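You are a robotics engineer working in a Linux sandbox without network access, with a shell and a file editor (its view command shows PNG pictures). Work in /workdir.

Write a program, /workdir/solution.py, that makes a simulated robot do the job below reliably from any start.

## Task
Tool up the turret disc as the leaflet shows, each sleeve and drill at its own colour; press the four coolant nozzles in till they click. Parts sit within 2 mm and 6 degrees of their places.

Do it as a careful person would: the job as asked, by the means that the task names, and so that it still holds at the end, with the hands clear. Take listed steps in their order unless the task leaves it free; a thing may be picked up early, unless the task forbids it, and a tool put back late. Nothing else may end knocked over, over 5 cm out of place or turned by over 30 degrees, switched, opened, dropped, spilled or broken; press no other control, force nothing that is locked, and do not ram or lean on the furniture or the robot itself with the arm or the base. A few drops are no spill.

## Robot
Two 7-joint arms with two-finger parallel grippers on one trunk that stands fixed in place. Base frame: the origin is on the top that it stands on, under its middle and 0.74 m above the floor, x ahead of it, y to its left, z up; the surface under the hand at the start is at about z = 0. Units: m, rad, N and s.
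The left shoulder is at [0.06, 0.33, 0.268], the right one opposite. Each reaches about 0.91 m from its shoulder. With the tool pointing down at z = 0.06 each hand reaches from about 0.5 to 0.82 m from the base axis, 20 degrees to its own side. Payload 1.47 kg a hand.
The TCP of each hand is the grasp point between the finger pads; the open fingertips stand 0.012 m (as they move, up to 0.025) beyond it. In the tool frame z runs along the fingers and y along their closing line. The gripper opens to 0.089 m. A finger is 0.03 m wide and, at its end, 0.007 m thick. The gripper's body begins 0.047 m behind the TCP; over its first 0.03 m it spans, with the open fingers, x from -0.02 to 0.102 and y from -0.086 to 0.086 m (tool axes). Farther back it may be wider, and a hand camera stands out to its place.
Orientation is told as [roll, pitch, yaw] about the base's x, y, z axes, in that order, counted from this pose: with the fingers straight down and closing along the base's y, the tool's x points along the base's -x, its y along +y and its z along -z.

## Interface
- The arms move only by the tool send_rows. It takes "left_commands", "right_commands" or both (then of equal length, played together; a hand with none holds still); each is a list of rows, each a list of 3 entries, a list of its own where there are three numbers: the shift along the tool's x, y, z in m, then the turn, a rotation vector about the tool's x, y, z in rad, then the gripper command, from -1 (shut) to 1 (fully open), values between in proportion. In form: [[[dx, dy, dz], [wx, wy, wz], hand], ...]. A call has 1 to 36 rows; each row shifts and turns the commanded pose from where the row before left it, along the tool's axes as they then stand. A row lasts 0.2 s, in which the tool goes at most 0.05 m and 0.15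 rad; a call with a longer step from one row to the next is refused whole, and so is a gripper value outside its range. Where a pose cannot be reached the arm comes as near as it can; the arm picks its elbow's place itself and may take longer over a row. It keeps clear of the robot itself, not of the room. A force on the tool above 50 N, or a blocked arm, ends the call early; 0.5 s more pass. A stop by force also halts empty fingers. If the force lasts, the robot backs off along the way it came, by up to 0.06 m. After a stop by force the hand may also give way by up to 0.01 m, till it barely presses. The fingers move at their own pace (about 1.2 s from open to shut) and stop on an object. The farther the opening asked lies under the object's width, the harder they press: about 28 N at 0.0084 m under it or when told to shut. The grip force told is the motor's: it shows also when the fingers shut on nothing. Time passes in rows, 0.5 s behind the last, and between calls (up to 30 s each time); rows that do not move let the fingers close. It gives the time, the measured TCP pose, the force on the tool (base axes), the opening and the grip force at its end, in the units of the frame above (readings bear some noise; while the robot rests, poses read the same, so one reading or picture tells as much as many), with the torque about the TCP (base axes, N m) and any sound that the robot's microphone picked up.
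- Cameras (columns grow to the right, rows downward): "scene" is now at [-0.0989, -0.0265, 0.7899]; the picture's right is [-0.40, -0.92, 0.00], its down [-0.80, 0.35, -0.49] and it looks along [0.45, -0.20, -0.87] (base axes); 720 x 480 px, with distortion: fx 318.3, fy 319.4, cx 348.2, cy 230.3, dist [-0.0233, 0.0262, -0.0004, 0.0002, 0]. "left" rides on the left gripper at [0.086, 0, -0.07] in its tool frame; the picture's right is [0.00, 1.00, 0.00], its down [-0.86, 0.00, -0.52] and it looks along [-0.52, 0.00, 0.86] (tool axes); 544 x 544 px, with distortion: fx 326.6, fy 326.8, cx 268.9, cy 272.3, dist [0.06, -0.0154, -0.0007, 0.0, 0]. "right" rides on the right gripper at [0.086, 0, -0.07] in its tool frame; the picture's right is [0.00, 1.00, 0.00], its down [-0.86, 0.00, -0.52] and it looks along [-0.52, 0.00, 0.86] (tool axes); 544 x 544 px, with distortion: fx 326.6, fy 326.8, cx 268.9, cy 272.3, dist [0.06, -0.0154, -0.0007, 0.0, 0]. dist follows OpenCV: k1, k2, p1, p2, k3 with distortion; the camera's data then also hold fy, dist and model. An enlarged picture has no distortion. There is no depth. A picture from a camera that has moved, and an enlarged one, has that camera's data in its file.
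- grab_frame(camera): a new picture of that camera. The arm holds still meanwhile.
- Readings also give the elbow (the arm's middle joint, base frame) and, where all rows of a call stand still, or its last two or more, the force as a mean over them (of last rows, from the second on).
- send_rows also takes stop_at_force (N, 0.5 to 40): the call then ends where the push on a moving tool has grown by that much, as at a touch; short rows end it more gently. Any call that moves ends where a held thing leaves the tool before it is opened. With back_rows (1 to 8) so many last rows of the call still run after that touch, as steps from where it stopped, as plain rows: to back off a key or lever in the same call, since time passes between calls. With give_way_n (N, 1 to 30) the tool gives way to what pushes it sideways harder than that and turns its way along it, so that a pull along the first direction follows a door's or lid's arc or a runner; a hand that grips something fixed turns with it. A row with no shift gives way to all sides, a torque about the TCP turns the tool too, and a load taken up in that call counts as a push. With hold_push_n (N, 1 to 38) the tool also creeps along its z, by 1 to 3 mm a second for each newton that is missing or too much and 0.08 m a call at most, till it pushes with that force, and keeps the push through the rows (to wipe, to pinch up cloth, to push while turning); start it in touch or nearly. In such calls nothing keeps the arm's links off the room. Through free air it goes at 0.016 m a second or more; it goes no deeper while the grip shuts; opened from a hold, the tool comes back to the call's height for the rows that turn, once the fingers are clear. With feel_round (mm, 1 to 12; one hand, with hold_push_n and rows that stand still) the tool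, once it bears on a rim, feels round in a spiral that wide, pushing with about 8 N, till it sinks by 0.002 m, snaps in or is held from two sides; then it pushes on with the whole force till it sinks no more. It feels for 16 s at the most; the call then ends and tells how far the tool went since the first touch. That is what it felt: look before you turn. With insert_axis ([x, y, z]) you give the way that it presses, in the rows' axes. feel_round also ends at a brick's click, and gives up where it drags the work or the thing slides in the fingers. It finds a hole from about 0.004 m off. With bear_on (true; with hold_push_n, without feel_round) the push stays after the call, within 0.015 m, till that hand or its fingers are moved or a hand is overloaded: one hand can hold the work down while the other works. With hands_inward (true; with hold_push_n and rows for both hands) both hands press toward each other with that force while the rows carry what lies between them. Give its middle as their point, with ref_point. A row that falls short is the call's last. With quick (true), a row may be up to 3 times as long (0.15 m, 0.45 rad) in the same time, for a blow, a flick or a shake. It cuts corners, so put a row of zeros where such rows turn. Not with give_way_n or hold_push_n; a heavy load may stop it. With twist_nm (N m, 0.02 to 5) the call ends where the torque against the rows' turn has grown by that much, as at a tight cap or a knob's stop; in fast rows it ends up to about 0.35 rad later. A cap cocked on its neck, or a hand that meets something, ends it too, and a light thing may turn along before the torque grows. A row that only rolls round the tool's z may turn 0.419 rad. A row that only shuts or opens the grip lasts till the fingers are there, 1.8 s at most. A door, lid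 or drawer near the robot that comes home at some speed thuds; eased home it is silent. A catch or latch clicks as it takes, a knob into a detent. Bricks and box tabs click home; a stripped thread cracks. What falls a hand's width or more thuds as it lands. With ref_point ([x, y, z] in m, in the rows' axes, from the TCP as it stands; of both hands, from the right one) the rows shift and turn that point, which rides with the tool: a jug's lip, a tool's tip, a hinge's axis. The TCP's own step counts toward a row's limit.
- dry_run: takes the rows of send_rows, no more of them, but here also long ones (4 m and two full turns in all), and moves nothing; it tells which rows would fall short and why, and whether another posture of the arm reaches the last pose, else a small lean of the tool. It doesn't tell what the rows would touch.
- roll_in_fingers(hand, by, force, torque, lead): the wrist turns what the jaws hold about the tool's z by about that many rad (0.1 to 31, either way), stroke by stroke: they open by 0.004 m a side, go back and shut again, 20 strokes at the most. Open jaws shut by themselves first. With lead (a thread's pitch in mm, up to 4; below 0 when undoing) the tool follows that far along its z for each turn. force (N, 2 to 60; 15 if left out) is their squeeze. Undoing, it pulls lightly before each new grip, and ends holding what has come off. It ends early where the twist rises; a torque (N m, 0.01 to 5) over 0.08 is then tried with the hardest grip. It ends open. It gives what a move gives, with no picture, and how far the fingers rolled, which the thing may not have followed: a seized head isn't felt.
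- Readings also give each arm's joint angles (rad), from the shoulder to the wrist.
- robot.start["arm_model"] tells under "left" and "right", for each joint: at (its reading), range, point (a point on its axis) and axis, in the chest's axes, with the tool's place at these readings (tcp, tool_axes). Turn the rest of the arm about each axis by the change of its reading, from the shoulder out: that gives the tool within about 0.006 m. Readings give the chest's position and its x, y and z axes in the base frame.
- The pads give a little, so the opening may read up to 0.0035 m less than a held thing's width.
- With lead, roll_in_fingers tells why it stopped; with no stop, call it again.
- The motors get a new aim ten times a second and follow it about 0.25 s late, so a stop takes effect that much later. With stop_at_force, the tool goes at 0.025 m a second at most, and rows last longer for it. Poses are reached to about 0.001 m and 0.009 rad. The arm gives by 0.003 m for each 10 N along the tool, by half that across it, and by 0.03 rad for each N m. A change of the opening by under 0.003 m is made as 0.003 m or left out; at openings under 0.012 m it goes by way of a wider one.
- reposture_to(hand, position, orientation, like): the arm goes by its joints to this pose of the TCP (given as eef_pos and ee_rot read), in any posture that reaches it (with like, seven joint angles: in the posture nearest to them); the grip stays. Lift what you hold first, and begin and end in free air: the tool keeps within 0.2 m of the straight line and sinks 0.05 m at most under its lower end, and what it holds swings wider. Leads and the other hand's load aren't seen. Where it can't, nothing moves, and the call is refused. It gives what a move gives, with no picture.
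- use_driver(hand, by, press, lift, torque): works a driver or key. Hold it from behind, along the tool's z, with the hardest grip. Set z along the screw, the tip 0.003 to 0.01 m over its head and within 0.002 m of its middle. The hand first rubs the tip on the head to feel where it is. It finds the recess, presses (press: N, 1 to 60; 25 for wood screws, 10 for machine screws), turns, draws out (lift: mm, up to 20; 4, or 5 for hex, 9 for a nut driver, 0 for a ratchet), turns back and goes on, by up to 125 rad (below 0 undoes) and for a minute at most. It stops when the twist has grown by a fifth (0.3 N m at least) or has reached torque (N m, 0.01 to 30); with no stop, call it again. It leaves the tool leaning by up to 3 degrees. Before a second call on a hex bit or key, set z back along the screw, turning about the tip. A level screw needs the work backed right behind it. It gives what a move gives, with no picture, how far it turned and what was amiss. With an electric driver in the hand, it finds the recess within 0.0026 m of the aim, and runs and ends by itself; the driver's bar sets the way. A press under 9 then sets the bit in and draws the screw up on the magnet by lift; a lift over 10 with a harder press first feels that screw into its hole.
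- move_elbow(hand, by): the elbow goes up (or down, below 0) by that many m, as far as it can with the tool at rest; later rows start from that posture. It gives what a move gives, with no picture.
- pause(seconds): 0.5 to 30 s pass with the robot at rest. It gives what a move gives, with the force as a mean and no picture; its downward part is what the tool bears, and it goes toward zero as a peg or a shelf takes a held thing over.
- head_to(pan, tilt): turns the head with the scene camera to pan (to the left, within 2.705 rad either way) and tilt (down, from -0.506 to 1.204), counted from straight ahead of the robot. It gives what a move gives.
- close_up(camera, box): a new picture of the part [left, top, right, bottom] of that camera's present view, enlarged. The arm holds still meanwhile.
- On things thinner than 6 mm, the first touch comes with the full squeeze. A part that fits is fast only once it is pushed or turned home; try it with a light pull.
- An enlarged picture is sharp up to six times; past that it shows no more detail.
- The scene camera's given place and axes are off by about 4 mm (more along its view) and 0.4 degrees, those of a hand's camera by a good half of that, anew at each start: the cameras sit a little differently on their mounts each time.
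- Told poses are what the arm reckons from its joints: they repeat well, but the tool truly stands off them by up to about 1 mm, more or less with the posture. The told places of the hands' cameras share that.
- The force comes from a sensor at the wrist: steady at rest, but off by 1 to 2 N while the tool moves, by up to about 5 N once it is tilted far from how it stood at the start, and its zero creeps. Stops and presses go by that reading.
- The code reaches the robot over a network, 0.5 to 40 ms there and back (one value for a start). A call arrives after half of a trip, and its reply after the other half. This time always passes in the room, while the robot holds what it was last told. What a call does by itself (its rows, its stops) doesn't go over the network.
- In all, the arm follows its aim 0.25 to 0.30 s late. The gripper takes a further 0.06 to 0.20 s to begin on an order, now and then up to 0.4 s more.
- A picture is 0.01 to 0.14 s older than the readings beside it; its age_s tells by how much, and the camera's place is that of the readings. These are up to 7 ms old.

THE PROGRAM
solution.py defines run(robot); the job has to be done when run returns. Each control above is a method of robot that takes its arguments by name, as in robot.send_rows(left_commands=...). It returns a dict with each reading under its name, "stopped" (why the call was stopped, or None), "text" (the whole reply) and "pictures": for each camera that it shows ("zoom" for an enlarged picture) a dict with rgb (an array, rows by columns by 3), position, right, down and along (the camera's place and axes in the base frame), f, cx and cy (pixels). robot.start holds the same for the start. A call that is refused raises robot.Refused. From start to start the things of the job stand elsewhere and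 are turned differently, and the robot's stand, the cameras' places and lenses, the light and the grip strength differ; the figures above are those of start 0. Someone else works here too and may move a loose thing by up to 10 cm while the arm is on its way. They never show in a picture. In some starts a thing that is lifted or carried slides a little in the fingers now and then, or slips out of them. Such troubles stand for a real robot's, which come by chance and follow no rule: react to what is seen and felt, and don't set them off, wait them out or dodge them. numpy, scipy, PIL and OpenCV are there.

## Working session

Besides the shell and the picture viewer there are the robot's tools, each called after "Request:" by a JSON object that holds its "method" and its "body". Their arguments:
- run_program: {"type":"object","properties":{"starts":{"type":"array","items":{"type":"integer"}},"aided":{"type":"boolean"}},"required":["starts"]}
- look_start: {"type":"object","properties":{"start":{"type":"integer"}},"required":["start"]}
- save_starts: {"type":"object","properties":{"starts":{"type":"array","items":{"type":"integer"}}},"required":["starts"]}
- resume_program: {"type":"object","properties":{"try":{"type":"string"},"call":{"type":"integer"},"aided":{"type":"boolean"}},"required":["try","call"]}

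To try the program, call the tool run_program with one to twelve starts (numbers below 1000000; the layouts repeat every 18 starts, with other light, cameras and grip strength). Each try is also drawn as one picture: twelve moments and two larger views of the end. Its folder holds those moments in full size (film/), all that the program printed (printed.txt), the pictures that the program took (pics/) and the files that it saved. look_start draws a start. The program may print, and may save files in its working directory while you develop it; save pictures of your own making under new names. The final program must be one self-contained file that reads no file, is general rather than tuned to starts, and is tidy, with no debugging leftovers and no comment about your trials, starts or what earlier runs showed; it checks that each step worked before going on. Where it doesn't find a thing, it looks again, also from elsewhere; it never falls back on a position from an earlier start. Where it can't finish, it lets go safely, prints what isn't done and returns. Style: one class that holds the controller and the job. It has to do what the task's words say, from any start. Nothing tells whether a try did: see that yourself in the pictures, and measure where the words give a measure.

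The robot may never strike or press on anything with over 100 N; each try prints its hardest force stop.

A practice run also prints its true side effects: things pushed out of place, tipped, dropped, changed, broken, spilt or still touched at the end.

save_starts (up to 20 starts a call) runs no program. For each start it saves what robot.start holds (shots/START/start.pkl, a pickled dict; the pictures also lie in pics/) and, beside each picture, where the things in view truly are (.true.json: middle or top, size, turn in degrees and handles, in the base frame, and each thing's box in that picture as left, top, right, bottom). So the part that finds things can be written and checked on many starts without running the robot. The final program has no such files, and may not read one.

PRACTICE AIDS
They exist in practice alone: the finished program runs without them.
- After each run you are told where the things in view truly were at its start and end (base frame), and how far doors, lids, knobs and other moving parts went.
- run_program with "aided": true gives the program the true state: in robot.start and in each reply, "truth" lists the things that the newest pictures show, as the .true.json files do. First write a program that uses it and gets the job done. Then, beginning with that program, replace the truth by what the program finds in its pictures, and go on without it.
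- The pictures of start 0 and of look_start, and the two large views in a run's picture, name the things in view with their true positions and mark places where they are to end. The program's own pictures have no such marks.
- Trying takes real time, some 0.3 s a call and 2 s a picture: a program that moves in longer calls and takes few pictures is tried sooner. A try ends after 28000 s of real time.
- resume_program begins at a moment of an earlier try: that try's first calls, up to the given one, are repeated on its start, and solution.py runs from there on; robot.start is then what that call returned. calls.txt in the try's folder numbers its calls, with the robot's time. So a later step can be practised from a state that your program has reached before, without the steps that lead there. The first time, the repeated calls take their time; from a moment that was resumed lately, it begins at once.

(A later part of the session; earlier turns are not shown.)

```bash
cd /workdir && sed -n 1500,1840p job.py
```

```text
                    self.examine(rack)
                    return

    def make_room(self):
        """Sees to it that no part is caught in its rack under the bit of a holder on the disc."""
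        for part in self.parts:
            if part.on is part.home and not part.home.inspected and self.headroom(part) < 0.015:
                self.examine(part.home)
            if part.on is part.home and part.home.draws < 3 and self.headroom(part) < 0.002:
                part.home.draws += 1
                self.draw_aside(part)

    def measure_held(self, thorough=False):
        """Measures how the part sits in the fingers, where it may have slid and swung; gives whether it was seen."""
        part, shape = self.held, self.held.shape
        slack = self.slack(part, self.in_hand)
        expected = part.pose = self.tool() @ self.in_hand
        view = self.look(self.around(expected, part.grip.width / 2 + 0.012, -shape.stem - slack, shape.top))
        pivot = view.tool @ upright(z=fingertip(part.grip.width) - 0.005)
        turn = 0.05 if part.name == "boring holder" else 0.003
        best, pose = 0.0, expected
        for swing in (0, 0.12, -0.12, 0.24, -0.24, 0.36, -0.36, 0.48, -0.48, 0.6, -0.6):
            span = (0.006, 0, 0.003, 0, 0.07, 0) if swing else (0.002, 0, 0.0025, 0, 0.05, 0)
            for slide in (0, *np.arange(0.004, slack, 0.004), -0.004):
                part.pose = pivot @ nudge([0, 0, 0, 0, swing, 0]) @ inverse(pivot) @ raised(expected, -slide)
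                agree = self.fit([view], [part], pivot, span, (span[0] / 2, 0.0005, 0.003, 0.002, span[4] / 2, turn))
                agree -= 0.05 * (slide != 0) + 0.05 * (swing != 0)
                if agree > best:
                    best, pose = agree, part.pose
                if best > 0.7:
                    break
            if best > (0.7 if thorough or swing else 0.5):
                break
        part.pose = pose if best > 0.35 else expected
        self.note("held", round(best, 2), np.round(step_of(inverse(expected) @ part.pose) * 1000, 1))
        self.in_hand = inverse(view.tool) @ part.pose
        return best > 0.35

    def lower(self, goal, rim, force):
        """Lowers the tool toward a pose till it bears on something, slowly at the rim's height and at the end."""
        heights, height = [], self.aim[self.hand][2, 3] - goal[2, 3]
        while height > -0.004:
            height -= 0.002 if height < 0.008 or -0.002 < height - rim < 0.007 else 0.005
            heights.append(height)
        stopped = self.send([raised(goal, height) for height in heights], stop_at_force=force)
        self.note("lower", str(stopped)[:20], self.force(), np.round(step_of(inverse(goal) @ self.tool()) * 1000, 2))
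        self.check_hold(stopped)

    def press(self, most, enough, wiggle=0.0):
        """Presses down from a touch, in steps, till there is enough or the most force gets it no farther.

        Under load the arm gives outward as well as upward, so the aim also leans inward and
        yields to the side force that is left.  A wiggle about the upright eases a tight fit.
        """
        work = self.in_hand if self.held else np.eye(4)
        start, zero = (self.tool() @ work)[:3, 3], self.force()
        axes = (self.aim[self.hand] @ work)[:3, :3]
        bearing = self.polar(self.tool())[0]
        lean, side = np.array([-0.4 * np.cos(bearing), -0.4 * np.sin(bearing), -1]), np.zeros(2)
        here, push, stalls = start, np.zeros(3), 0
        for step in range(30):
            height = here[2]
            depth = self.tool()[2, 3] - self.aim[self.hand][2, 3] + np.clip(0.0006 * (most - push[2]), -0.002, 0.0022)
            twisted = upright(yaw=wiggle * (-1) ** step)[:3, :3] @ axes
            goal = frame(np.r_[start[:2] + side, height] + lean * depth, twisted) @ inverse(work)
            stopped = self.send([goal, goal], loaded=True)
            self.check_hold(stopped)
            here, push = (self.tool() @ work)[:3, 3], self.force() - zero
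            side += 0.00015 * push[:2] + 0.3 * (start - here)[:2]
            stalls = stalls + 1 if push[2] > most - 2 and height - here[2] < 0.0002 else 0
            self.note("press", np.round((here - start) * 1000, 1), np.round(push, 1), self.clicked)
            if stopped or enough(push[2]) or stalls > (3 if wiggle else 0):
                break
        relaxed = frame(here, axes) @ inverse(work)
        self.send(self.straight(self.aim[self.hand], relaxed, 0.006) + [relaxed])

    def check_hold(self, stopped):
        part = self.held
        if part and ("left the tool" in str(stopped) or self.width() < part.grip.width - 0.005):
            self.lose_track(part)
            raise Trouble(f"the {part.name} slipped out of the fingers")

    def push_home(self, part, seat):
        """Presses a part in its hole with the fingertips, a nozzle till it clicks; gives how proud it stands."""
        opening = 0.022 if part.name == "boring holder" else 0
        axes = tool_axes(yaw_of(self.aim[self.hand]), 0)
        home = frame(moved(seat, (0, 0, part.shape.top + fingertip(opening))), axes)
        expected = max(part.pose[2, 3] - seat[2, 3], 0)

        def proud():
            return self.tool()[2, 3] - home[2, 3]

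        def enough(push):
            return proud() < -0.005 or (self.clicked or part.name != "nozzle") and push > 12 and proud() < 0.001

        self.opening[self.hand] = self.width()
        self.shift_to(raised(home, expected + 0.01))
        self.set_opening(opening)
        self.lower(home, expected, 3)
        self.press(42, enough)
        self.note("pushed", self.clicked, np.round(step_of(inverse(home) @ self.tool()) * 1000, 2))
        height = proud()
        self.shift_to(raised(home, max(height, 0) + 0.01))
        return height

    def insert(self, seat, snaps):
        """Lowers the held part into its seat as far as the grip can push it; gives how proud it stands."""
        part = self.held
        goal = seat @ inverse(self.in_hand)

        def proud():
            return self.tool()[2, 3] - goal[2, 3]

        def enough(push):
            if snaps:
                return self.clicked or proud() < -0.0008
            return proud() < 0.0008 or push < 2 and proud() < touch - 0.003

        for _ in range(4):
            self.lower(goal, part.shape.sunk, 6)
            touch = proud()
            if touch > 0.0008:
                self.press(18 if snaps else 14, enough, 0 if part.shape.keyed else 0.07)
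            if snaps or not 0.0008 < proud() < touch - 0.003:
                break
        if proud() > 0.001 or snaps and not self.clicked:
            self.measure_held()
        part.pose = self.tool() @ self.in_hand
        return part.pose[2, 3] - seat[2, 3]

    def goes_in(self, fixture, local, attempt):
        """Measures the seat and the held part from over it, and sets the part in; gives whether that worked."""
        part, shape = self.held, self.held.shape
        part.pose = self.tool() @ self.in_hand
        view = self.look(self.around(raised(fixture.pose @ local, shape.sunk - shape.stem), 0.065))
        if not self.measure(view, fixture, local):
            self.examine(fixture)
            self.travel(raised(fixture.pose @ local @ inverse(self.in_hand), self.hover_height(part)))
        self.measure_held(thorough=attempt > 0)
        on_disc, grasp = fixture is not part.home, inverse(self.in_hand)
        seat = fixture.pose @ local
        if not on_disc:
            seat[2, 3] = (fixture.pose @ part.slot)[2, 3] + self.shortfall(part, grasp)
        put = raised(seat @ grasp, 0.003)
        if self.strain(put, self.hand) + self.crowding(put, part, self.outline(part.grip.width)) == np.inf:
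            raise Trouble(f"the {part.name} has moved too far in the fingers")
        self.shift_to(raised(seat @ grasp, shape.sunk + 0.012))
        proud = self.insert(seat, on_disc and part.name == "nozzle")
        self.note("proud", round(proud * 1000, 1))
        if proud < (0.003 if shape.keyed or not on_disc else shape.sunk - (0.0025 if attempt < 2 else 0.001)):
            return True
        self.shift_to(raised(seat @ inverse(self.in_hand), self.hover_height(part)), 0.01)
        return False

    def put(self, fixture, local):
        """Carries the held part to a place on a fixture or on the table, lets go there and draws back."""
        part, hover = self.held, self.hover_height(self.held)
        self.clicked = False
        goal = fixture.pose @ local @ inverse(self.in_hand)
        self.travel(raised(goal, hover))
        if fixture is self.table:
            self.lower(goal, 0, 3)
            part.pose = self.tool() @ self.in_hand
            part.laid.append(local[:3, 2])
        elif not any(self.goes_in(fixture, local, attempt) for attempt in range(3)):
            raise Trouble(f"the {part.name} does not go in")
        self.held, part.on = None, fixture
        self.set_opening(part.grip.gap)
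        proud = part.pose[2, 3] - (fixture.pose @ local)[2, 3]
        if fixture.name != "disc":
            self.lose_track(part)
        way = backed if fixture is self.table else raised
        self.shift_to(way(self.aim[self.hand], hover - max(proud, 0)), 0.02)

    def misplacement(self, part, local):
        """Looks at a part on the disc; gives its shift and turn from its place."""
        disc = self.fixtures["disc"]
        view = self.look(self.around(disc.pose @ local, 0.055, 0, part.shape.top))
        self.measure(view, disc, local)
        seat = disc.pose @ local
        part.pose = raised(seat, max(part.pose[2, 3] - seat[2, 3], 0))
        turn = 0.08 if part.shape.keyed else 1e-5
        agree = self.fit([view], [part], part.pose, (0.001, 0.001, 0.003, 0, 0, turn),
                         (0.0005, 0.0005, 0.003, 0.01, 0.01, turn))
        miss = step_of(inverse(seat) @ part.pose)
        self.note("sits", round(agree, 2), np.round(miss * 1000, 1))
        return miss if agree > 0.3 else None

    def finish(self, part, local):
        """From over a part in its hole: presses it home where it needs that, and checks by touch and by sight."""
        disc, viewpoint, snaps = self.fixtures["disc"], self.aim[self.hand], part.name == "nozzle"
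        needs_push = snaps or part.last is not None or part.pose[2, 3] - (disc.pose @ local)[2, 3] > 0.001
        for _ in range(3):
            heights = []
            if needs_push:
                heights.append(self.push_home(part, disc.pose @ local))
                part.pose = raised(disc.pose @ local, heights[0])
                self.opening[self.hand] = part.grip.gap
                self.shift_to(viewpoint, 0.02)
            miss = self.misplacement(part, local)
            if miss is None or abs(miss[5]) > 0.07:
                break
            heights.append(miss[2])
            if heights[0] < -0.004:
                part.seat = None
                break
            needs_push = (min(heights) > 0.0012 or max(heights) > 0.004 or np.hypot(*miss[3:5]) > 0.06
                          or snaps and not self.clicked)
            if not needs_push:
                part.pose = disc.pose @ local
                return
        self.lose_track(part)
        raise Trouble(f"the {part.name} does not sit right")

    # ------------------------------------------------------------ the job

    def next_part(self, name):
        """A part of that name which is not yet on the disc; sleeves and drills are first told by colour."""
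        for fixture in self.fixtures.values():
            kinds = [part.name.split()[-1] for part in self.parts if part.on is fixture]
            if name.split()[-1] in kinds and fixture.name in RACKS and not fixture.inspected:
                self.examine(fixture)
        for part in self.parts:
            if part.name == name and part.on is not self.fixtures["disc"]:
                return part
        raise Lost(f"there is no {name} left")

    def advance(self, part, local):
        """Takes a part one move nearer to its place on the disc; gives whether it sits there now."""
        disc, part.seat = self.fixtures["disc"], local
        grasp, fixture, place = self.plan(part, local)
        seat = disc.pose @ local
        if (fixture is disc and part is not self.held and self.stands_in(part, seat)
                and not (part.shape.keyed and abs(yaw_of(inverse(seat) @ part.pose)) > 0.05)):
            self.opening[self.hand], part.on = part.grip.gap, disc
            self.travel(raised(part.pose @ grasp, self.hover_height(part)))
        else:
            if part is not self.held:
                self.pick(part, grasp)
            self.put(fixture, place)
        if fixture is disc:
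            self.finish(part, place)
        return fixture is disc

    def back_off(self):
        """Goes straight up, as far as that can be done, after something went amiss."""
        start = self.aim[self.hand] = self.tool()
        if start[2, 3] < 0.22:
            stopped = self.send(self.straight(start, raised(start, 0.07), 0.01))
            if self.held and "left the tool" in str(stopped):
                self.lose_track(self.held)
        if self.held:
            self.held.pose = self.tool() @ self.in_hand

    def mount_part(self, name, local):
        """Mounts one part, with new tries where something goes amiss."""
        part = None
        for _ in range(MOVES_PER_PART):
            try:
                self.unwind()
                if not self.held:
                    self.use(self.hand)
                    for lost in [other for other in self.parts if other.pose is None]:
                        self.search(lost)
                    self.make_room()
                part = part or self.next_part(name)
                if self.advance(part, local):
                    return
            except (Trouble, self.robot.Refused) as trouble:
                print(f"Trying again, as {trouble}.")
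                self.note("TROUBLE", trouble)
                self.back_off()
        raise Lost(f"the {name} could not be mounted")

    def let_go(self):
        """Sets down what the hand holds on whatever lies under it."""
        start = self.aim[self.hand]
        self.send(self.straight(start, raised(start, -start[2, 3]), 0.005), stop_at_force=3)
        self.set_opening(self.held.grip.gap)
        self.held = None
        self.back_off()

    @staticmethod
    def steps():
        """The leaflet's steps, each a list of parts with their places on the disc."""
        colours = COLOUR_STATIONS.items()
        return [[("nozzle", station_pose(n, NOZZLE_CIRCLE, HUB_TOP)) for _, n in colours],
                [(name, station_pose(n)) for name, n in HOLDER_STATIONS.items()],
                [("boring holder", station_pose(n)) for _, n in colours],
                [(colour + " sleeve", station_pose(n, z=DISC_TOP + BORE_TOP)) for colour, n in colours],
                [(colour + " drill", station_pose(n, z=DISC_TOP + BORE_FLOOR)) for colour, n in colours]]

    def do_step(self, step):
        """Works off one step of the leaflet; a part that is hemmed in waits till the others are away."""
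        waiting = 0
        while step:
            try:
                self.mount_part(*step[0])
                step.pop(0)
                waiting = 0
            except HemmedIn:
                waiting += 1
                if self.held or waiting == len(step):
                    raise
                step.append(step.pop(0))

    def run(self):
        try:
            self.survey()
            for step in self.todo:
                self.do_step(step)
        except (Trouble, Lost, self.robot.Refused) as trouble:
            print(f"Stopped, as {trouble}. Not done: {', '.join(name for step in self.todo for name, _ in step)}.")
        try:
            if self.held:
                self.let_go()
            self.park()
        except (Trouble, self.robot.Refused) as trouble:
            print(f"The hand could not be taken aside, as {trouble}.")


def run(robot):
    TurretJob(robot).run()
```

Request:
{"method": "run_program", "body": {"starts": [42,43,44,45,46,47,48,49,50,51,52,53]}}

```text
start 42: the program ran to its end; ended at 743 s after 564 calls; force stops 0; side effects: none; picture: runs/040_start42/film.png
truly, at the start (base frame, m): black roughing holder middle [0.304, -0.407, 0.035], turned -111.0 degrees; silver finishing holder middle [0.231, -0.019, 0.035], turned 101.0 degrees; gold threading holder middle [0.353, 0.001, 0.035], turned 101.0 degrees; boring holder middle [0.295, -0.025, 0.041], turned 101.0 degrees; boring holder middle [0.417, -0.002, 0.041], turned 101.0 degrees; boring holder middle [0.25, -0.373, 0.041], turned -111.0 degrees; boring holder middle [0.366, -0.417, 0.041], turned -111.0 degrees; green reducing sleeve middle [0.25, -0.585, 0.023], turned -119.0 degrees; machine reamer middle [0.305, 0.125,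 0.063], turned -93.0 degrees; red reducing sleeve middle [0.299, -0.612, 0.023], turned -119.0 degrees; spotting drill middle [0.361, 0.122, 0.049], turned -93.0 degrees; yellow reducing sleeve middle [0.348, -0.64, 0.023], turned -119.0 degrees; core drill middle [0.417, 0.119, 0.054], turned -93.0 degrees; blue reducing sleeve middle [0.201, -0.558, 0.023], turned -119.0 degrees; stub drill middle [0.473, 0.115, 0.059], turned -93.0 degrees; coolant nozzle middle [0.177, -0.601, 0.038], turned -119.0 degrees
truly, at the end (base frame, m): black roughing holder middle [0.242, -0.22, 0.065], turned 180.0 degrees; silver finishing holder middle [0.35, -0.332, 0.065], turned -90.0 degrees; gold threading holder middle [0.35, -0.11, 0.065], turned 90.0 degrees; orange blanking stopper middle [0.442, -0.22, 0.066], turned -90.0 degrees; boring holder middle [0.283, -0.153, 0.071], turned 135.0 degrees; boring holder middle [0.283, -0.287, 0.071], turned -134.0 degrees; boring holder middle [0.417, -0.287, 0.071], turned -44.0 degrees; boring holder middle [0.417, -0.153, 0.071], turned 46.0 degrees; green reducing sleeve middle [0.416, -0.155, 0.101], turned -41.0 degrees; machine reamer middle [0.415, -0.155, 0.137], turned -141.0 degrees; red reducing sleeve middle [0.285, -0.285, 0.101], turned -15.0 degrees; spotting drill middle [0.285, -0.285, 0.123], turned -125.0 degrees; yellow reducing sleeve middle [0.286, -0.155, 0.101], turned -45.0 degrees; core drill middle [0.286, -0.155, 0.128], turned -105.0 degrees; stub drill middle [0.416, -0.286, 0.133], turned -135.0 degrees; coolant nozzle middle [0.313, -0.257, 0.088], turned -45.0 degrees
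DROP gold holder [ 0.001 -0.     0.093]
Trying again, as the gold holder slipped out of the fingers.

start 43: the program ran to its end; ended at 717 s after 547 calls; force stops 0; side effects: none; picture: runs/040_start43/film.png
truly, at the start (base frame, m): black roughing holder middle [0.335, -0.445, 0.035], turned -103.0 degrees; gold threading holder middle [0.315, -0.027, 0.035], turned 109.0 degrees; orange blanking stopper middle [0.459, -0.457, 0.036], turned -103.0 degrees; boring holder middle [0.261, -0.062, 0.041], turned 109.0 degrees; boring holder middle [0.379, -0.021, 0.041], turned 109.0 degrees; boring holder middle [0.277, -0.419, 0.041], turned -103.0 degrees; boring holder middle [0.398, -0.446, 0.041], turned -103.0 degrees; green reducing sleeve middle [0.398, -0.601, 0.023], turned -66.0 degrees; red reducing sleeve middle [0.449, -0.578, 0.023], turned -66.0 degrees; yellow reducing sleeve middle [0.5, -0.555, 0.023], turned -66.0 degrees; blue reducing sleeve middle [0.347, -0.624, 0.023], turned -66.0 degrees; stub drill middle [0.338, 0.135, 0.059], turned -74.0 degrees; coolant nozzle middle [0.367, -0.67, 0.038], turned -66.0 degrees; coolant nozzle middle [0.419, -0.647, 0.038], turned -66.0 degrees; coolant nozzle middle [0.47, -0.624, 0.038], turned -66.0 degrees; coolant nozzle middle [0.521, -0.601, 0.038], turned -66.0 degrees
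truly, at the end (base frame, m): black roughing holder middle [0.242, -0.22, 0.065], turned 180.0 degrees; silver finishing holder middle [0.35, -0.332, 0.065], turned -90.0 degrees; gold threading holder middle [0.35, -0.11, 0.065], turned 90.0 degrees; orange blanking stopper middle [0.442, -0.22, 0.066], turned -90.0 degrees; boring holder middle [0.283, -0.153, 0.071], turned 134.0 degrees; boring holder middle [0.283, -0.287, 0.071], turned -134.0 degrees; boring holder middle [0.417, -0.287, 0.071], turned -46.0 degrees; boring holder middle [0.417, -0.153, 0.071], turned 44.0 degrees; green reducing sleeve middle [0.415, -0.155, 0.101], turned -15.0 degrees; machine reamer middle [0.415, -0.155, 0.137], turned -135.0 degrees; red reducing sleeve middle [0.285, -0.284, 0.101], turned -15.0 degrees; spotting drill middle [0.285, -0.284, 0.123], turned -135.0 degrees; yellow reducing sleeve middle [0.285, -0.155, 0.101], turned -16.0 degrees; core drill middle [0.285, -0.155, 0.128], turned -105.0 degrees; stub drill middle [0.416, -0.285, 0.133], turned -135.0 degrees; coolant nozzle middle [0.313, -0.258, 0.088], turned -15.0 degrees

start 44: the program ran to its end; ended at 782 s after 567 calls; force stops 0; side effects: none; picture: runs/040_start44/film.png
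truly, at the start (base frame, m): black roughing holder middle [0.326, -0.426, 0.035], turned -95.0 degrees; silver finishing holder middle [0.259, -0.025, 0.035], turned 85.0 degrees; gold threading holder middle [0.382, -0.038, 0.035], turned 85.0 degrees; orange blanking stopper middle [0.451, -0.422, 0.036], turned -95.0 degrees; boring holder middle [0.319, -0.047, 0.041], turned 85.0 degrees; boring holder middle [0.443, -0.058, 0.041], turned 85.0 degrees; boring holder middle [0.265, -0.407, 0.041], turned -95.0 degrees; boring holder middle [0.389, -0.419, 0.041], turned -95.0 degrees; green reducing sleeve middle [0.434, -0.578, 0.023], turned -124.0 degrees; machine reamer middle [0.272, 0.111, 0.063], turned -92.0 degrees; red reducing sleeve middle [0.481, -0.609, 0.023], turned -124.0 degrees; spotting drill middle [0.328, 0.109, 0.049], turned -92.0 degrees; yellow reducing sleeve middle [0.528, -0.64, 0.023], turned -124.0 degrees; core drill middle [0.384, 0.107, 0.054], turned -92.0 degrees; blue reducing sleeve middle [0.388, -0.547, 0.023], turned -124.0 degrees; stub drill middle [0.44, 0.105, 0.059], turned -92.0 degrees
truly, at the end (base frame, m): black roughing holder middle [0.242, -0.22, 0.065], turned -180.0 degrees; silver finishing holder middle [0.35, -0.332, 0.065], turned -90.0 degrees; gold threading holder middle [0.35, -0.11, 0.065], turned 90.0 degrees; orange blanking stopper middle [0.442, -0.22, 0.066], turned -90.0 degrees; boring holder middle [0.283, -0.153, 0.071], turned 135.0 degrees; boring holder middle [0.283, -0.287, 0.071], turned -135.0 degrees; boring holder middle [0.417, -0.287, 0.071], turned -45.0 degrees; boring holder middle [0.417, -0.153, 0.071], turned 45.0 degrees; green reducing sleeve middle [0.415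, -0.155, 0.101], turned -75.0 degrees; machine reamer middle [0.415, -0.155, 0.137], turned -140.0 degrees; red reducing sleeve middle [0.285, -0.285, 0.101], turned -75.0 degrees; spotting drill middle [0.285, -0.285, 0.123], turned -135.0 degrees; yellow reducing sleeve middle [0.285, -0.155, 0.101], turned -50.0 degrees; core drill middle [0.285, -0.155, 0.128], turned -105.0 degrees; stub drill middle [0.416, -0.285, 0.133], turned -135.0 degrees; coolant nozzle middle [0.313, -0.258, 0.088], turned -75.0 degrees
DROP black holder [-0.     0.     0.093]
Trying again, as the black holder slipped out of the fingers.

start 45: the program ran to its end; ended at 739 s after 574 calls; force stops 0; side effects: none; picture: runs/040_start45/film.png
truly, at the start (base frame, m): black roughing holder middle [0.224, -0.459, 0.035], turned -97.0 degrees; gold threading holder middle [0.348, 0.02, 0.035], turned 96.0 degrees; orange blanking stopper middle [0.349, -0.459, 0.036], turned -97.0 degrees; boring holder middle [0.288, -0.002, 0.041], turned 96.0 degrees; boring holder middle [0.411, 0.012, 0.041], turned 96.0 degrees; boring holder middle [0.164, -0.439, 0.041], turned -97.0 degrees; boring holder middle [0.287, -0.454, 0.041], turned -97.0 degrees; green reducing sleeve middle [0.307, -0.593, 0.023], turned -82.0 degrees; machine reamer middle [0.368, 0.124, 0.063], turned -69.0 degrees; red reducing sleeve middle [0.362, -0.586, 0.023], turned -82.0 degrees; spotting drill middle [0.421, 0.145, 0.049], turned -69.0 degrees; yellow reducing sleeve middle [0.418, -0.578, 0.023], turned -82.0 degrees; core drill middle [0.473, 0.165, 0.054], turned -69.0 degrees; blue reducing sleeve middle [0.251, -0.601, 0.023], turned -82.0 degrees; stub drill middle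 [0.525, 0.186, 0.059], turned -69.0 degrees; coolant nozzle middle [0.258, -0.65, 0.038], turned -82.0 degrees
truly, at the end (base frame, m): black roughing holder middle [0.242, -0.22, 0.065], turned 180.0 degrees; silver finishing holder middle [0.35, -0.332, 0.065], turned -90.0 degrees; gold threading holder middle [0.35, -0.11, 0.065], turned 90.0 degrees; orange blanking stopper middle [0.442, -0.22, 0.066], turned -90.0 degrees; boring holder middle [0.283, -0.153, 0.071], turned 134.0 degrees; boring holder middle [0.283, -0.287, 0.071], turned -134.0 degrees; boring holder middle [0.417, -0.287, 0.071], turned -47.0 degrees; boring holder middle [0.417, -0.153, 0.071], turned 44.0 degrees; green reducing sleeve middle [0.415, -0.155, 0.101], turned -16.0 degrees; machine reamer middle [0.415, -0.155, 0.137], turned -104.0 degrees; red reducing sleeve middle [0.285, -0.285, 0.101], turned -45.0 degrees; spotting drill middle [0.286, -0.284, 0.123], turned -105.0 degrees; yellow reducing sleeve middle [0.285, -0.155, 0.101], turned -16.0 degrees; core drill middle [0.285, -0.155, 0.128], turned -70.0 degrees; stub drill middle [0.415, -0.285, 0.133], turned -105.0 degrees; coolant nozzle middle [0.313, -0.257, 0.088], turned -13.0 degrees

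start 46: the program ran to its end; ended at 819 s after 609 calls; force stops 0; side effects: none; picture: runs/040_start46/film.png
truly, at the start (base frame, m): black roughing holder middle [0.32, -0.432, 0.035], turned -76.0 degrees; silver finishing holder middle [0.28, -0.031, 0.035], turned 88.0 degrees; gold threading holder middle [0.404, -0.037, 0.035], turned 88.0 degrees; orange blanking stopper middle [0.437, -0.387, 0.036], turned -76.0 degrees; boring holder middle [0.341, -0.05, 0.041], turned 88.0 degrees; boring holder middle [0.465, -0.054, 0.041], turned 88.0 degrees; boring holder middle [0.257, -0.435, 0.041], turned -76.0 degrees; boring holder middle [0.377, -0.405, 0.041], turned -76.0 degrees; green reducing sleeve middle [0.308, -0.594, 0.023], turned -109.0 degrees; machine reamer middle [0.375, 0.078, 0.063], turned -89.0 degrees; red reducing sleeve middle [0.361, -0.613, 0.023], turned -109.0 degrees; spotting drill middle [0.431, 0.079, 0.049], turned -89.0 degrees; yellow reducing sleeve middle [0.414, -0.631, 0.023], turned -109.0 degrees; core drill middle [0.487, 0.081, 0.054], turned -89.0 degrees; blue reducing sleeve middle [0.255, -0.576, 0.023], turned -109.0 degrees; stub drill middle [0.543, 0.082, 0.059], turned -89.0 degrees
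truly, at the end (base frame, m): black roughing holder middle [0.242, -0.22, 0.065], turned 180.0 degrees; silver finishing holder middle [0.35, -0.332, 0.065], turned -90.0 degrees; gold threading holder middle [0.35, -0.11, 0.065], turned 90.0 degrees; orange blanking stopper middle [0.442, -0.22, 0.067], turned -90.0 degrees; boring holder middle [0.283, -0.153, 0.071], turned 135.0 degrees; boring holder middle [0.283, -0.287, 0.071], turned -134.0 degrees; boring holder middle [0.417, -0.288, 0.071], turned -45.0 degrees; boring holder middle [0.417, -0.153, 0.071], turned 45.0 degrees; green reducing sleeve middle [0.415, -0.155, 0.101], turned -45.0 degrees; machine reamer middle [0.415, -0.155, 0.137], turned -105.0 degrees; red reducing sleeve middle [0.284, -0.285, 0.101], turned -44.0 degrees; spotting drill middle [0.285, -0.285, 0.123], turned -135.0 degrees; yellow reducing sleeve middle [0.285, -0.155, 0.101], turned -45.0 degrees; core drill middle [0.286, -0.155, 0.128], turned -105.0 degrees; stub drill middle [0.415, -0.285, 0.133], turned -135.0 degrees; coolant nozzle middle [0.312, -0.258, 0.088], turned -46.0 degrees

start 47: the program ran to its end; ended at 788 s after 569 calls; force stops 0; side effects: none; picture: runs/040_start47/film.png
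truly, at the start (base frame, m): black roughing holder middle [0.255, -0.455, 0.035], turned -99.0 degrees; gold threading holder middle [0.284, -0.003, 0.035], turned 89.0 degrees; orange blanking stopper middle [0.38, -0.459, 0.036], turned -99.0 degrees; boring holder middle [0.221, -0.018, 0.041], turned 89.0 degrees; boring holder middle [0.345, -0.019, 0.041], turned 89.0 degrees; boring holder middle [0.196, -0.432, 0.041], turned -99.0 degrees; boring holder middle [0.318, -0.452, 0.041], turned -99.0 degrees; green reducing sleeve middle [0.299, -0.607, 0.023], turned -79.0 degrees; machine reamer middle [0.311, 0.115, 0.063], turned -55.0 degrees; red reducing sleeve middle [0.354, -0.597, 0.023], turned -79.0 degrees; spotting drill middle [0.357, 0.147, 0.049], turned -55.0 degrees; yellow reducing sleeve middle [0.409, -0.586, 0.023], turned -79.0 degrees; core drill middle [0.403, 0.179, 0.054], turned -55.0 degrees; blue reducing sleeve middle [0.244, -0.617, 0.023], turned -79.0 degrees; stub drill middle [0.449, 0.211, 0.059], turned -55.0 degrees; coolant nozzle middle [0.253, -0.666, 0.038], turned -79.0 degrees
truly, at the end (base frame, m): black roughing holder middle [0.242, -0.22, 0.065], turned 180.0 degrees; silver finishing holder middle [0.35, -0.332, 0.065], turned -90.0 degrees; gold threading holder middle [0.35, -0.11, 0.065], turned 90.0 degrees; orange blanking stopper middle [0.442, -0.22, 0.066], turned -90.0 degrees; boring holder middle [0.283, -0.153, 0.071], turned 135.0 degrees; boring holder middle [0.283, -0.287, 0.071], turned -134.0 degrees; boring holder middle [0.417, -0.287, 0.071], turned -44.0 degrees; boring holder middle [0.417, -0.153, 0.071], turned 45.0 degrees; green reducing sleeve middle [0.415, -0.156, 0.101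], turned -17.0 degrees; machine reamer middle [0.415, -0.156, 0.137], turned -75.0 degrees; red reducing sleeve middle [0.286, -0.285, 0.101], turned -15.0 degrees; spotting drill middle [0.286, -0.285, 0.123], turned -105.0 degrees; yellow reducing sleeve middle [0.285, -0.155, 0.101], turned -15.0 degrees; core drill middle [0.285, -0.155, 0.128], turned -75.0 degrees; blue reducing sleeve middle [0.416, -0.285, 0.101], turned -16.0 degrees; stub drill middle [0.416, -0.285, 0.133], turned -105.0 degrees
DROP boring holder [-0.     0.     0.076]
Trying again, as the boring holder slipped out of the fingers.

start 48: the program ran to its end; ended at 733 s after 564 calls; force stops 0; side effects: none; picture: runs/040_start48/film.png
truly, at the start (base frame, m): black roughing holder middle [0.333, -0.425, 0.035], turned -107.0 degrees; silver finishing holder middle [0.238, -0.023, 0.035], turned 86.0 degrees; gold threading holder middle [0.362, -0.033, 0.035], turned 86.0 degrees; boring holder middle [0.299, -0.044, 0.041], turned 86.0 degrees; boring holder middle [0.423, -0.052, 0.041], turned 86.0 degrees; boring holder middle [0.278, -0.395, 0.041], turned -107.0 degrees; boring holder middle [0.396, -0.431, 0.041], turned -107.0 degrees; green reducing sleeve middle [0.261, -0.569, 0.023], turned -91.0 degrees; machine reamer middle [0.353, 0.136, 0.063], turned -102.0 degrees; red reducing sleeve middle [0.317, -0.57, 0.023], turned -91.0 degrees; spotting drill middle [0.408, 0.124, 0.049], turned -102.0 degrees; yellow reducing sleeve middle [0.373, -0.572, 0.023], turned -91.0 degrees; core drill middle [0.463, 0.112, 0.054], turned -102.0 degrees; blue reducing sleeve middle [0.205, -0.568, 0.023], turned -91.0 degrees; stub drill middle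 [0.517, 0.1, 0.059], turned -102.0 degrees; coolant nozzle middle [0.204, -0.618, 0.038], turned -91.0 degrees
truly, at the end (base frame, m): black roughing holder middle [0.242, -0.22, 0.065], turned -180.0 degrees; silver finishing holder middle [0.35, -0.332, 0.065], turned -90.0 degrees; gold threading holder middle [0.35, -0.11, 0.065], turned 90.0 degrees; orange blanking stopper middle [0.442, -0.22, 0.067], turned -90.0 degrees; boring holder middle [0.283, -0.153, 0.071], turned 135.0 degrees; boring holder middle [0.283, -0.287, 0.071], turned -134.0 degrees; boring holder middle [0.417, -0.287, 0.071], turned -45.0 degrees; boring holder middle [0.417, -0.153, 0.071], turned 45.0 degrees; green reducing sleeve middle [0.415, -0.155, 0.101], turned -16.0 degrees; machine reamer middle [0.415, -0.155, 0.137], turned -137.0 degrees; red reducing sleeve middle [0.285, -0.285, 0.101], turned -45.0 degrees; spotting drill middle [0.285, -0.285, 0.123], turned -145.0 degrees; yellow reducing sleeve middle [0.285, -0.155, 0.101], turned -20.0 degrees; core drill middle [0.285, -0.154, 0.128], turned -105.0 degrees; blue reducing sleeve middle [0.416, -0.285, 0.101], turned -12.0 degrees; stub drill middle [0.415, -0.286, 0.133], turned -135.0 degrees

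start 49: the program ran to its end; ended at 778 s after 594 calls; force stops 0; side effects: none; picture: runs/040_start49/film.png
truly, at the start (base frame, m): black roughing holder middle [0.273, -0.43, 0.035], turned -78.0 degrees; gold threading holder middle [0.265, -0.02, 0.035], turned 112.0 degrees; orange blanking stopper middle [0.39, -0.389, 0.036], turned -78.0 degrees; boring holder middle [0.328, -0.011, 0.041], turned 112.0 degrees; boring holder middle [0.209, -0.431, 0.041], turned -78.0 degrees; boring holder middle [0.33, -0.405, 0.041], turned -78.0 degrees; green reducing sleeve middle [0.355, -0.568, 0.023], turned -96.0 degrees; machine reamer middle [0.328, 0.134, 0.063], turned -84.0 degrees; red reducing sleeve middle [0.411, -0.574, 0.023], turned -96.0 degrees; spotting drill middle [0.384, 0.139, 0.049], turned -84.0 degrees; yellow reducing sleeve middle [0.467, -0.58, 0.023], turned -96.0 degrees; core drill middle [0.44, 0.145, 0.054], turned -84.0 degrees; blue reducing sleeve middle [0.3, -0.562, 0.023], turned -96.0 degrees; stub drill middle [0.495, 0.15, 0.059], turned -84.0 degrees; coolant nozzle middle [0.294, -0.612, 0.038], turned -96.0 degrees; coolant nozzle middle [0.35, -0.618, 0.038], turned -96.0 degrees
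truly, at the end (base frame, m): black roughing holder middle [0.242, -0.22, 0.065], turned -180.0 degrees; silver finishing holder middle [0.35, -0.332, 0.065], turned -90.0 degrees; gold threading holder middle [0.35, -0.11, 0.065], turned 90.0 degrees; orange blanking stopper middle [0.442, -0.22, 0.066], turned -120.0 degrees; boring holder middle [0.283, -0.153, 0.071], turned 135.0 degrees; boring holder middle [0.283, -0.287, 0.071], turned -134.0 degrees; boring holder middle [0.417, -0.287, 0.071], turned -45.0 degrees; boring holder middle [0.417, -0.153, 0.071], turned 45.0 degrees; green reducing sleeve middle [0.414, -0.155, 0.101], turned -43.0 degrees; machine reamer middle [0.414, -0.155, 0.137], turned -110.0 degrees; red reducing sleeve middle [0.285, -0.285, 0.101], turned -44.0 degrees; spotting drill middle [0.285, -0.285, 0.123], turned -135.0 degrees; yellow reducing sleeve middle [0.285, -0.155, 0.101], turned -15.0 degrees; core drill middle [0.285, -0.155, 0.128], turned -105.0 degrees; blue reducing sleeve middle [0.416, -0.285, 0.101], turned -45.0 degrees; stub drill middle [0.416, -0.285, 0.133], turned -135.0 degrees
DROP silver holder [-0.    -0.     0.086]
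Trying again, as the silver holder slipped out of the fingers.
DROP green sleeve [ 0.    -0.     0.059]
Trying again, as the green sleeve slipped out of the fingers.

start 50: the program ran to its end; ended at 1009 s after 799 calls; force stops 0; side effects: none; picture: runs/040_start50/film.png
truly, at the start (base frame, m): black roughing holder middle [0.343, -0.418, 0.035], turned -72.0 degrees; silver finishing holder middle [0.286, -0.042, 0.035], turned 104.0 degrees; gold threading holder middle [0.407, -0.013, 0.035], turned 104.0 degrees; orange blanking stopper middle [0.456, -0.364, 0.036], turned -72.0 degrees; boring holder middle [0.35, -0.043, 0.041], turned 104.0 degrees; boring holder middle [0.47, -0.012, 0.041], turned 104.0 degrees; boring holder middle [0.28, -0.425, 0.041], turned -72.0 degrees; boring holder middle [0.398, -0.386, 0.041], turned -72.0 degrees; green reducing sleeve middle [0.258, -0.532, 0.023], turned -95.0 degrees; machine reamer middle [0.318, 0.118, 0.063], turned -94.0 degrees; red reducing sleeve middle [0.314, -0.537, 0.023], turned -95.0 degrees; spotting drill middle [0.374, 0.114, 0.049], turned -94.0 degrees; yellow reducing sleeve middle [0.37, -0.542, 0.023], turned -95.0 degrees; core drill middle [0.43, 0.11, 0.054], turned -94.0 degrees; blue reducing sleeve middle [0.203, -0.527, 0.023], turned -95.0 degrees; stub drill middle [0.486, 0.106, 0.059], turned -94.0 degrees
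truly, at the end (base frame, m): black roughing holder middle [0.242, -0.22, 0.065], turned 180.0 degrees; silver finishing holder middle [0.35, -0.332, 0.065], turned -90.0 degrees; gold threading holder middle [0.35, -0.11, 0.065], turned 90.0 degrees; orange blanking stopper middle [0.442, -0.22, 0.066], turned -90.0 degrees; boring holder middle [0.283, -0.153, 0.071], turned 134.0 degrees; boring holder middle [0.283, -0.287, 0.071], turned -135.0 degrees; boring holder middle [0.417, -0.287, 0.071], turned -45.0 degrees; boring holder middle [0.417, -0.153, 0.071], turned 45.0 degrees; green reducing sleeve middle [0.415, -0.155, 0.101], turned -15.0 degrees; machine reamer middle [0.415, -0.155, 0.137], turned -135.0 degrees; spotting drill middle [0.285, -0.285, 0.123], turned -134.0 degrees; core drill middle [0.285, -0.154, 0.128], turned -105.0 degrees; blue reducing sleeve middle [0.415, -0.285, 0.101], turned -46.0 degrees; stub drill middle [0.415, -0.285, 0.133], turned -135.0 degrees; coolant nozzle middle [0.388, -0.257, 0.088], turned -45.0 degrees; coolant nozzle middle [0.388, -0.183, 0.088], turned -45.0 degrees
Trying again, as the boring holder does not go in.
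DROP green sleeve [-0.     0.     0.087]
Trying again, as the green sleeve slipped out of the fingers.
Trying again, as the red drill does not sit right.
Trying again, as the red drill does not sit right.

start 51: the program ran to its end; ended at 699 s after 514 calls; force stops 0; side effects: none; picture: runs/040_start51/film.png
truly, at the start (base frame, m): black roughing holder middle [0.281, -0.434, 0.035], turned -111.0 degrees; silver finishing holder middle [0.275, -0.041, 0.035], turned 107.0 degrees; gold threading holder middle [0.393, -0.006, 0.035], turned 107.0 degrees; boring holder middle [0.339, -0.039, 0.041], turned 107.0 degrees; boring holder middle [0.457, -0.001, 0.041], turned 107.0 degrees; boring holder middle [0.228, -0.399, 0.041], turned -111.0 degrees; boring holder middle [0.344, -0.444, 0.041], turned -111.0 degrees; green reducing sleeve middle [0.29, -0.606, 0.023], turned -72.0 degrees; machine reamer middle [0.338, 0.209, 0.063], turned -118.0 degrees; red reducing sleeve middle [0.343, -0.589, 0.023], turned -72.0 degrees; spotting drill middle [0.387, 0.182, 0.049], turned -118.0 degrees; yellow reducing sleeve middle [0.396, -0.572, 0.023], turned -72.0 degrees; core drill middle [0.436, 0.155, 0.054], turned -118.0 degrees; blue reducing sleeve middle [0.237, -0.624, 0.023], turned -72.0 degrees; stub drill middle [0.485, 0.129, 0.059], turned -118.0 degrees; coolant nozzle middle [0.252, -0.671, 0.038], turned -72.0 degrees
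truly, at the end (base frame, m): black roughing holder middle [0.242, -0.22, 0.065], turned 180.0 degrees; silver finishing holder middle [0.35, -0.332, 0.065], turned -90.0 degrees; gold threading holder middle [0.35, -0.11, 0.065], turned 90.0 degrees; orange blanking stopper middle [0.442, -0.22, 0.066], turned -90.0 degrees; boring holder middle [0.283, -0.153, 0.071], turned 135.0 degrees; boring holder middle [0.283, -0.287, 0.071], turned -136.0 degrees; boring holder middle [0.417, -0.287, 0.071], turned -45.0 degrees; boring holder middle [0.417, -0.153, 0.071], turned 45.0 degrees; green reducing sleeve middle [0.415, -0.155, 0.101], turned 15.0 degrees; machine reamer middle [0.415, -0.155, 0.137], turned -165.0 degrees; red reducing sleeve middle [0.285, -0.285, 0.101], turned -15.0 degrees; spotting drill middle [0.286, -0.285, 0.123], turned -165.0 degrees; core drill middle [0.285, -0.155, 0.128], turned -135.0 degrees; blue reducing sleeve middle [0.416, -0.286, 0.101], turned -15.0 degrees; stub drill middle [0.416, -0.286, 0.133], turned -165.0 degrees; coolant nozzle middle [0.387, -0.258, 0.088], turned -13.0 degrees

start 52: the program ran to its end; ended at 873 s after 612 calls; force stops 0; side effects: none; picture: runs/040_start52/film.png
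truly, at the start (base frame, m): black roughing holder middle [0.293, -0.457, 0.035], turned -89.0 degrees; silver finishing holder middle [0.246, 0.012, 0.035], turned 88.0 degrees; gold threading holder middle [0.37, 0.007, 0.035], turned 88.0 degrees; orange blanking stopper middle [0.417, -0.44, 0.036], turned -89.0 degrees; boring holder middle [0.308, -0.006, 0.041], turned 88.0 degrees; boring holder middle [0.432, -0.01, 0.041], turned 88.0 degrees; boring holder middle [0.231, -0.445, 0.041], turned -89.0 degrees; boring holder middle [0.355, -0.443, 0.041], turned -89.0 degrees; green reducing sleeve middle [0.25, -0.608, 0.023], turned -58.0 degrees; machine reamer middle [0.307, 0.135, 0.063], turned -96.0 degrees; red reducing sleeve middle [0.298, -0.579, 0.023], turned -58.0 degrees; spotting drill middle [0.363, 0.129, 0.049], turned -96.0 degrees; yellow reducing sleeve middle [0.346, -0.55, 0.023], turned -58.0 degrees; core drill middle [0.419, 0.124, 0.054], turned -96.0 degrees; blue reducing sleeve middle [0.203, -0.638, 0.023], turned -58.0 degrees; stub drill middle [0.474, 0.118, 0.059], turned -96.0 degrees
truly, at the end (base frame, m): black roughing holder middle [0.242, -0.22, 0.065], turned -180.0 degrees; silver finishing holder middle [0.35, -0.332, 0.065], turned -90.0 degrees; gold threading holder middle [0.35, -0.11, 0.065], turned 90.0 degrees; orange blanking stopper middle [0.442, -0.22, 0.066], turned -90.0 degrees; boring holder middle [0.283, -0.153, 0.071], turned 135.0 degrees; boring holder middle [0.283, -0.287, 0.071], turned -135.0 degrees; boring holder middle [0.417, -0.287, 0.071], turned -45.0 degrees; boring holder middle [0.417, -0.153, 0.071], turned 45.0 degrees; green reducing sleeve middle [0.415, -0.155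, 0.101], turned 33.0 degrees; machine reamer middle [0.415, -0.155, 0.137], turned -136.0 degrees; red reducing sleeve middle [0.285, -0.285, 0.101], turned -15.0 degrees; spotting drill middle [0.285, -0.285, 0.123], turned -135.0 degrees; yellow reducing sleeve middle [0.285, -0.155, 0.101], turned 15.0 degrees; core drill middle [0.285, -0.155, 0.128], turned -101.0 degrees; blue reducing sleeve middle [0.415, -0.286, 0.101], turned 7.0 degrees; stub drill middle [0.415, -0.286, 0.133], turned -136.0 degrees
DROP blue sleeve [0.001 0.    0.086]
Trying again, as the blue sleeve slipped out of the fingers.
DROP green sleeve [ 0.    -0.     0.063]
Trying again, as the green sleeve slipped out of the fingers.

start 53: the program ran to its end; ended at 819 s after 631 calls; force stops 0; side effects: none; picture: runs/040_start53/film.png
truly, at the start (base frame, m): black roughing holder middle [0.293, -0.43, 0.035], turned -98.0 degrees; silver finishing holder middle [0.296, -0.022, 0.035], turned 86.0 degrees; gold threading holder middle [0.419, -0.032, 0.035], turned 86.0 degrees; orange blanking stopper middle [0.418, -0.431, 0.036], turned -98.0 degrees; boring holder middle [0.356, -0.043, 0.041], turned 86.0 degrees; boring holder middle [0.48, -0.051, 0.041], turned 86.0 degrees; boring holder middle [0.233, -0.408, 0.041], turned -98.0 degrees; boring holder middle [0.356, -0.426, 0.041], turned -98.0 degrees; green reducing sleeve middle [0.474, -0.568, 0.023], turned -127.0 degrees; machine reamer middle [0.346, 0.112, 0.063], turned -73.0 degrees; red reducing sleeve middle [0.519, -0.602, 0.023], turned -127.0 degrees; spotting drill middle [0.399, 0.128, 0.049], turned -73.0 degrees; yellow reducing sleeve middle [0.564, -0.636, 0.023],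 turned -127.0 degrees; core drill middle [0.453, 0.145, 0.054], turned -73.0 degrees; blue reducing sleeve middle [0.429, -0.535, 0.023], turned -127.0 degrees; stub drill middle [0.506, 0.162, 0.059], turned -73.0 degrees
truly, at the end (base frame, m): black roughing holder middle [0.242, -0.22, 0.065], turned 180.0 degrees; silver finishing holder middle [0.35, -0.332, 0.065], turned -90.0 degrees; gold threading holder middle [0.35, -0.11, 0.065], turned 90.0 degrees; orange blanking stopper middle [0.442, -0.22, 0.066], turned -92.0 degrees; boring holder middle [0.283, -0.153, 0.071], turned 134.0 degrees; boring holder middle [0.283, -0.287, 0.071], turned -134.0 degrees; boring holder middle [0.417, -0.287, 0.071], turned -45.0 degrees; boring holder middle [0.417, -0.153, 0.071], turned 45.0 degrees; green reducing sleeve middle [0.416, -0.155, 0.101], turned -75.0 degrees; machine reamer middle [0.416, -0.155, 0.137], turned -105.0 degrees; spotting drill middle [0.285, -0.284, 0.123], turned -92.0 degrees; core drill middle [0.285, -0.155, 0.128], turned -72.0 degrees; blue reducing sleeve middle [0.415, -0.285, 0.101], turned -106.0 degrees; stub drill middle [0.415, -0.285, 0.133], turned -105.0 degrees; coolant nozzle middle [0.387, -0.258, 0.088], turned -83.0 degrees; coolant nozzle middle [0.388, -0.183, 0.088], turned -65.0 degrees
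DROP gold holder [ 0.    -0.     0.093]
Trying again, as the gold holder slipped out of the fingers.
Trying again, as the yellow drill does not sit right.
```

```bash
cd /workdir; cp job.py job_v12.py; W=2500 python3 story.py 040
```

```text
## runs/040_start42
  >gold holder@c222 >R0 DROP found(v46,up1.0) >R0 ok
## runs/040_start43
## runs/040_start44
  >black holder@c271 >R0 DROP found(v59,up1.0) >R0 ok
## runs/040_start45
## runs/040_start46
## runs/040_start47
  >boring holder@c338 >R0 DROP found(v71,up1.0) >R0 ok
## runs/040_start48
## runs/040_start49
  >silver holder@c244 >R0 DROP found(v49,up1.0) >R0 ok
  >green sleeve@c450 >R0 DROP >R0 ok
## runs/040_start50
  >boring holder@c307 >R0 T:go_in >R1 found(v74,up1.0) >R0 ok
  >green sleeve@c498 >R0 DROP >R0 ok
  >red drill@c552 >R0 ok*3 T:sit_right >R0 ok*3 T:sit_right >R0 ok*2
## runs/040_start51
## runs/040_start52
  >blue sleeve@c375 >R0 DROP found(v80,up0.84) >R1 >R0 ok
  >green sleeve@c455 >R0 DROP >R0 ok
## runs/040_start53
  >gold holder@c240 >R0 DROP found(v48,up1.0) >R0 ok
  >yellow drill@c487 >R0 ok*3 T:sit_right >R0 ok
```

```bash
cd /workdir && grep -n "TROUBLE" runs/040_start50/log.txt runs/040_start53/log.txt; cat story.py; cat lg
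```

```text
runs/040_start50/log.txt:334:[439s c346 v63] TROUBLE the boring holder does not go in
runs/040_start50/log.txt:446:[657s c505 v99] TROUBLE the green sleeve slipped out of the fingers
runs/040_start50/log.txt:529:[789s c616 v118] TROUBLE the red drill does not sit right
runs/040_start50/log.txt:571:[851s c671 v126] TROUBLE the red drill does not sit right
runs/040_start53/log.txt:190:[308s c247 v40] TROUBLE the gold holder slipped out of the fingers
runs/040_start53/log.txt:423:[722s c558 v103] TROUBLE the yellow drill does not sit right
"""short story of a run: falls, finds, plans and troubles"""
import sys,re,glob
for a in sys.argv[1:]:
  for d in sorted(glob.glob(f'runs/{a}*')):
    print('##',d); out=[]; n=0
    def flush():
        global out
        if any(not x.startswith(('>','ok')) for x in out):
            s=[]
            for x in out:
                if s and s[-1][0]==x: s[-1][1]+=1
                else: s.append([x,1])
            print(' ',' '.join(x+(f'*{k}' if k>1 else '') for x,k in s)[:int(__import__('os').environ.get('W',420))])
        out=[]
    name=None
    for l in open(d+'/log.txt'):
        m=re.match(r'\[(\d+)s c(\d+) v(\d+)\] (.*)',l)
        if not m: continue
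        t,c,v,x=m.groups()
        if x.startswith('====='):
            g=re.match(r'===== (.*) (left|right) to (.*?) \[.*\] (\d) ([\d.]+)',x)
            if not out: out.append(f'>{g[1]}@c{c}')
            out.append(f'>{g[2][0].upper()}{g[4]}')
        elif x.startswith('DROP'): out.append('DROP')
        elif x.startswith('FOOL'): out.append('FOOL')
        elif x.startswith('spotted'): out.append('s')
        elif x.startswith('confirmed'):
            w=x.split(); ok=float(w[1])>0.12 and float(w[2])>0.6
            if out and out[-1]=='s': out.pop()
            out.append(f'found(v{v},up{w[-1]})' if ok else 's')
        elif x.startswith('TROUBLE'):
            if 'slipped' not in x: out.append('T:'+next((k for k in ('get hold','not where','sit right','go in','too far','ended early','clear way','every grasp') if k in x),x[8:50]).replace(' ','_'))
        elif x.startswith('LOST'): out.append('LOST'); flush()
        elif x.startswith('sits'): out.append('ok')
        if x.startswith('=====') and len(out)>2 and out[-2]=='ok':
            out.pop(); flush(); out=[f'>{g[1]}@c{c}',f'>{g[2][0].upper()}{g[4]}']
    flush()
#!/bin/bash
d=$(ls -d /workdir/runs/${1:-}* | tail -1); echo $d; grep -v "spot\|colours" $d/log.txt | cut -c1-${2:-200}
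```

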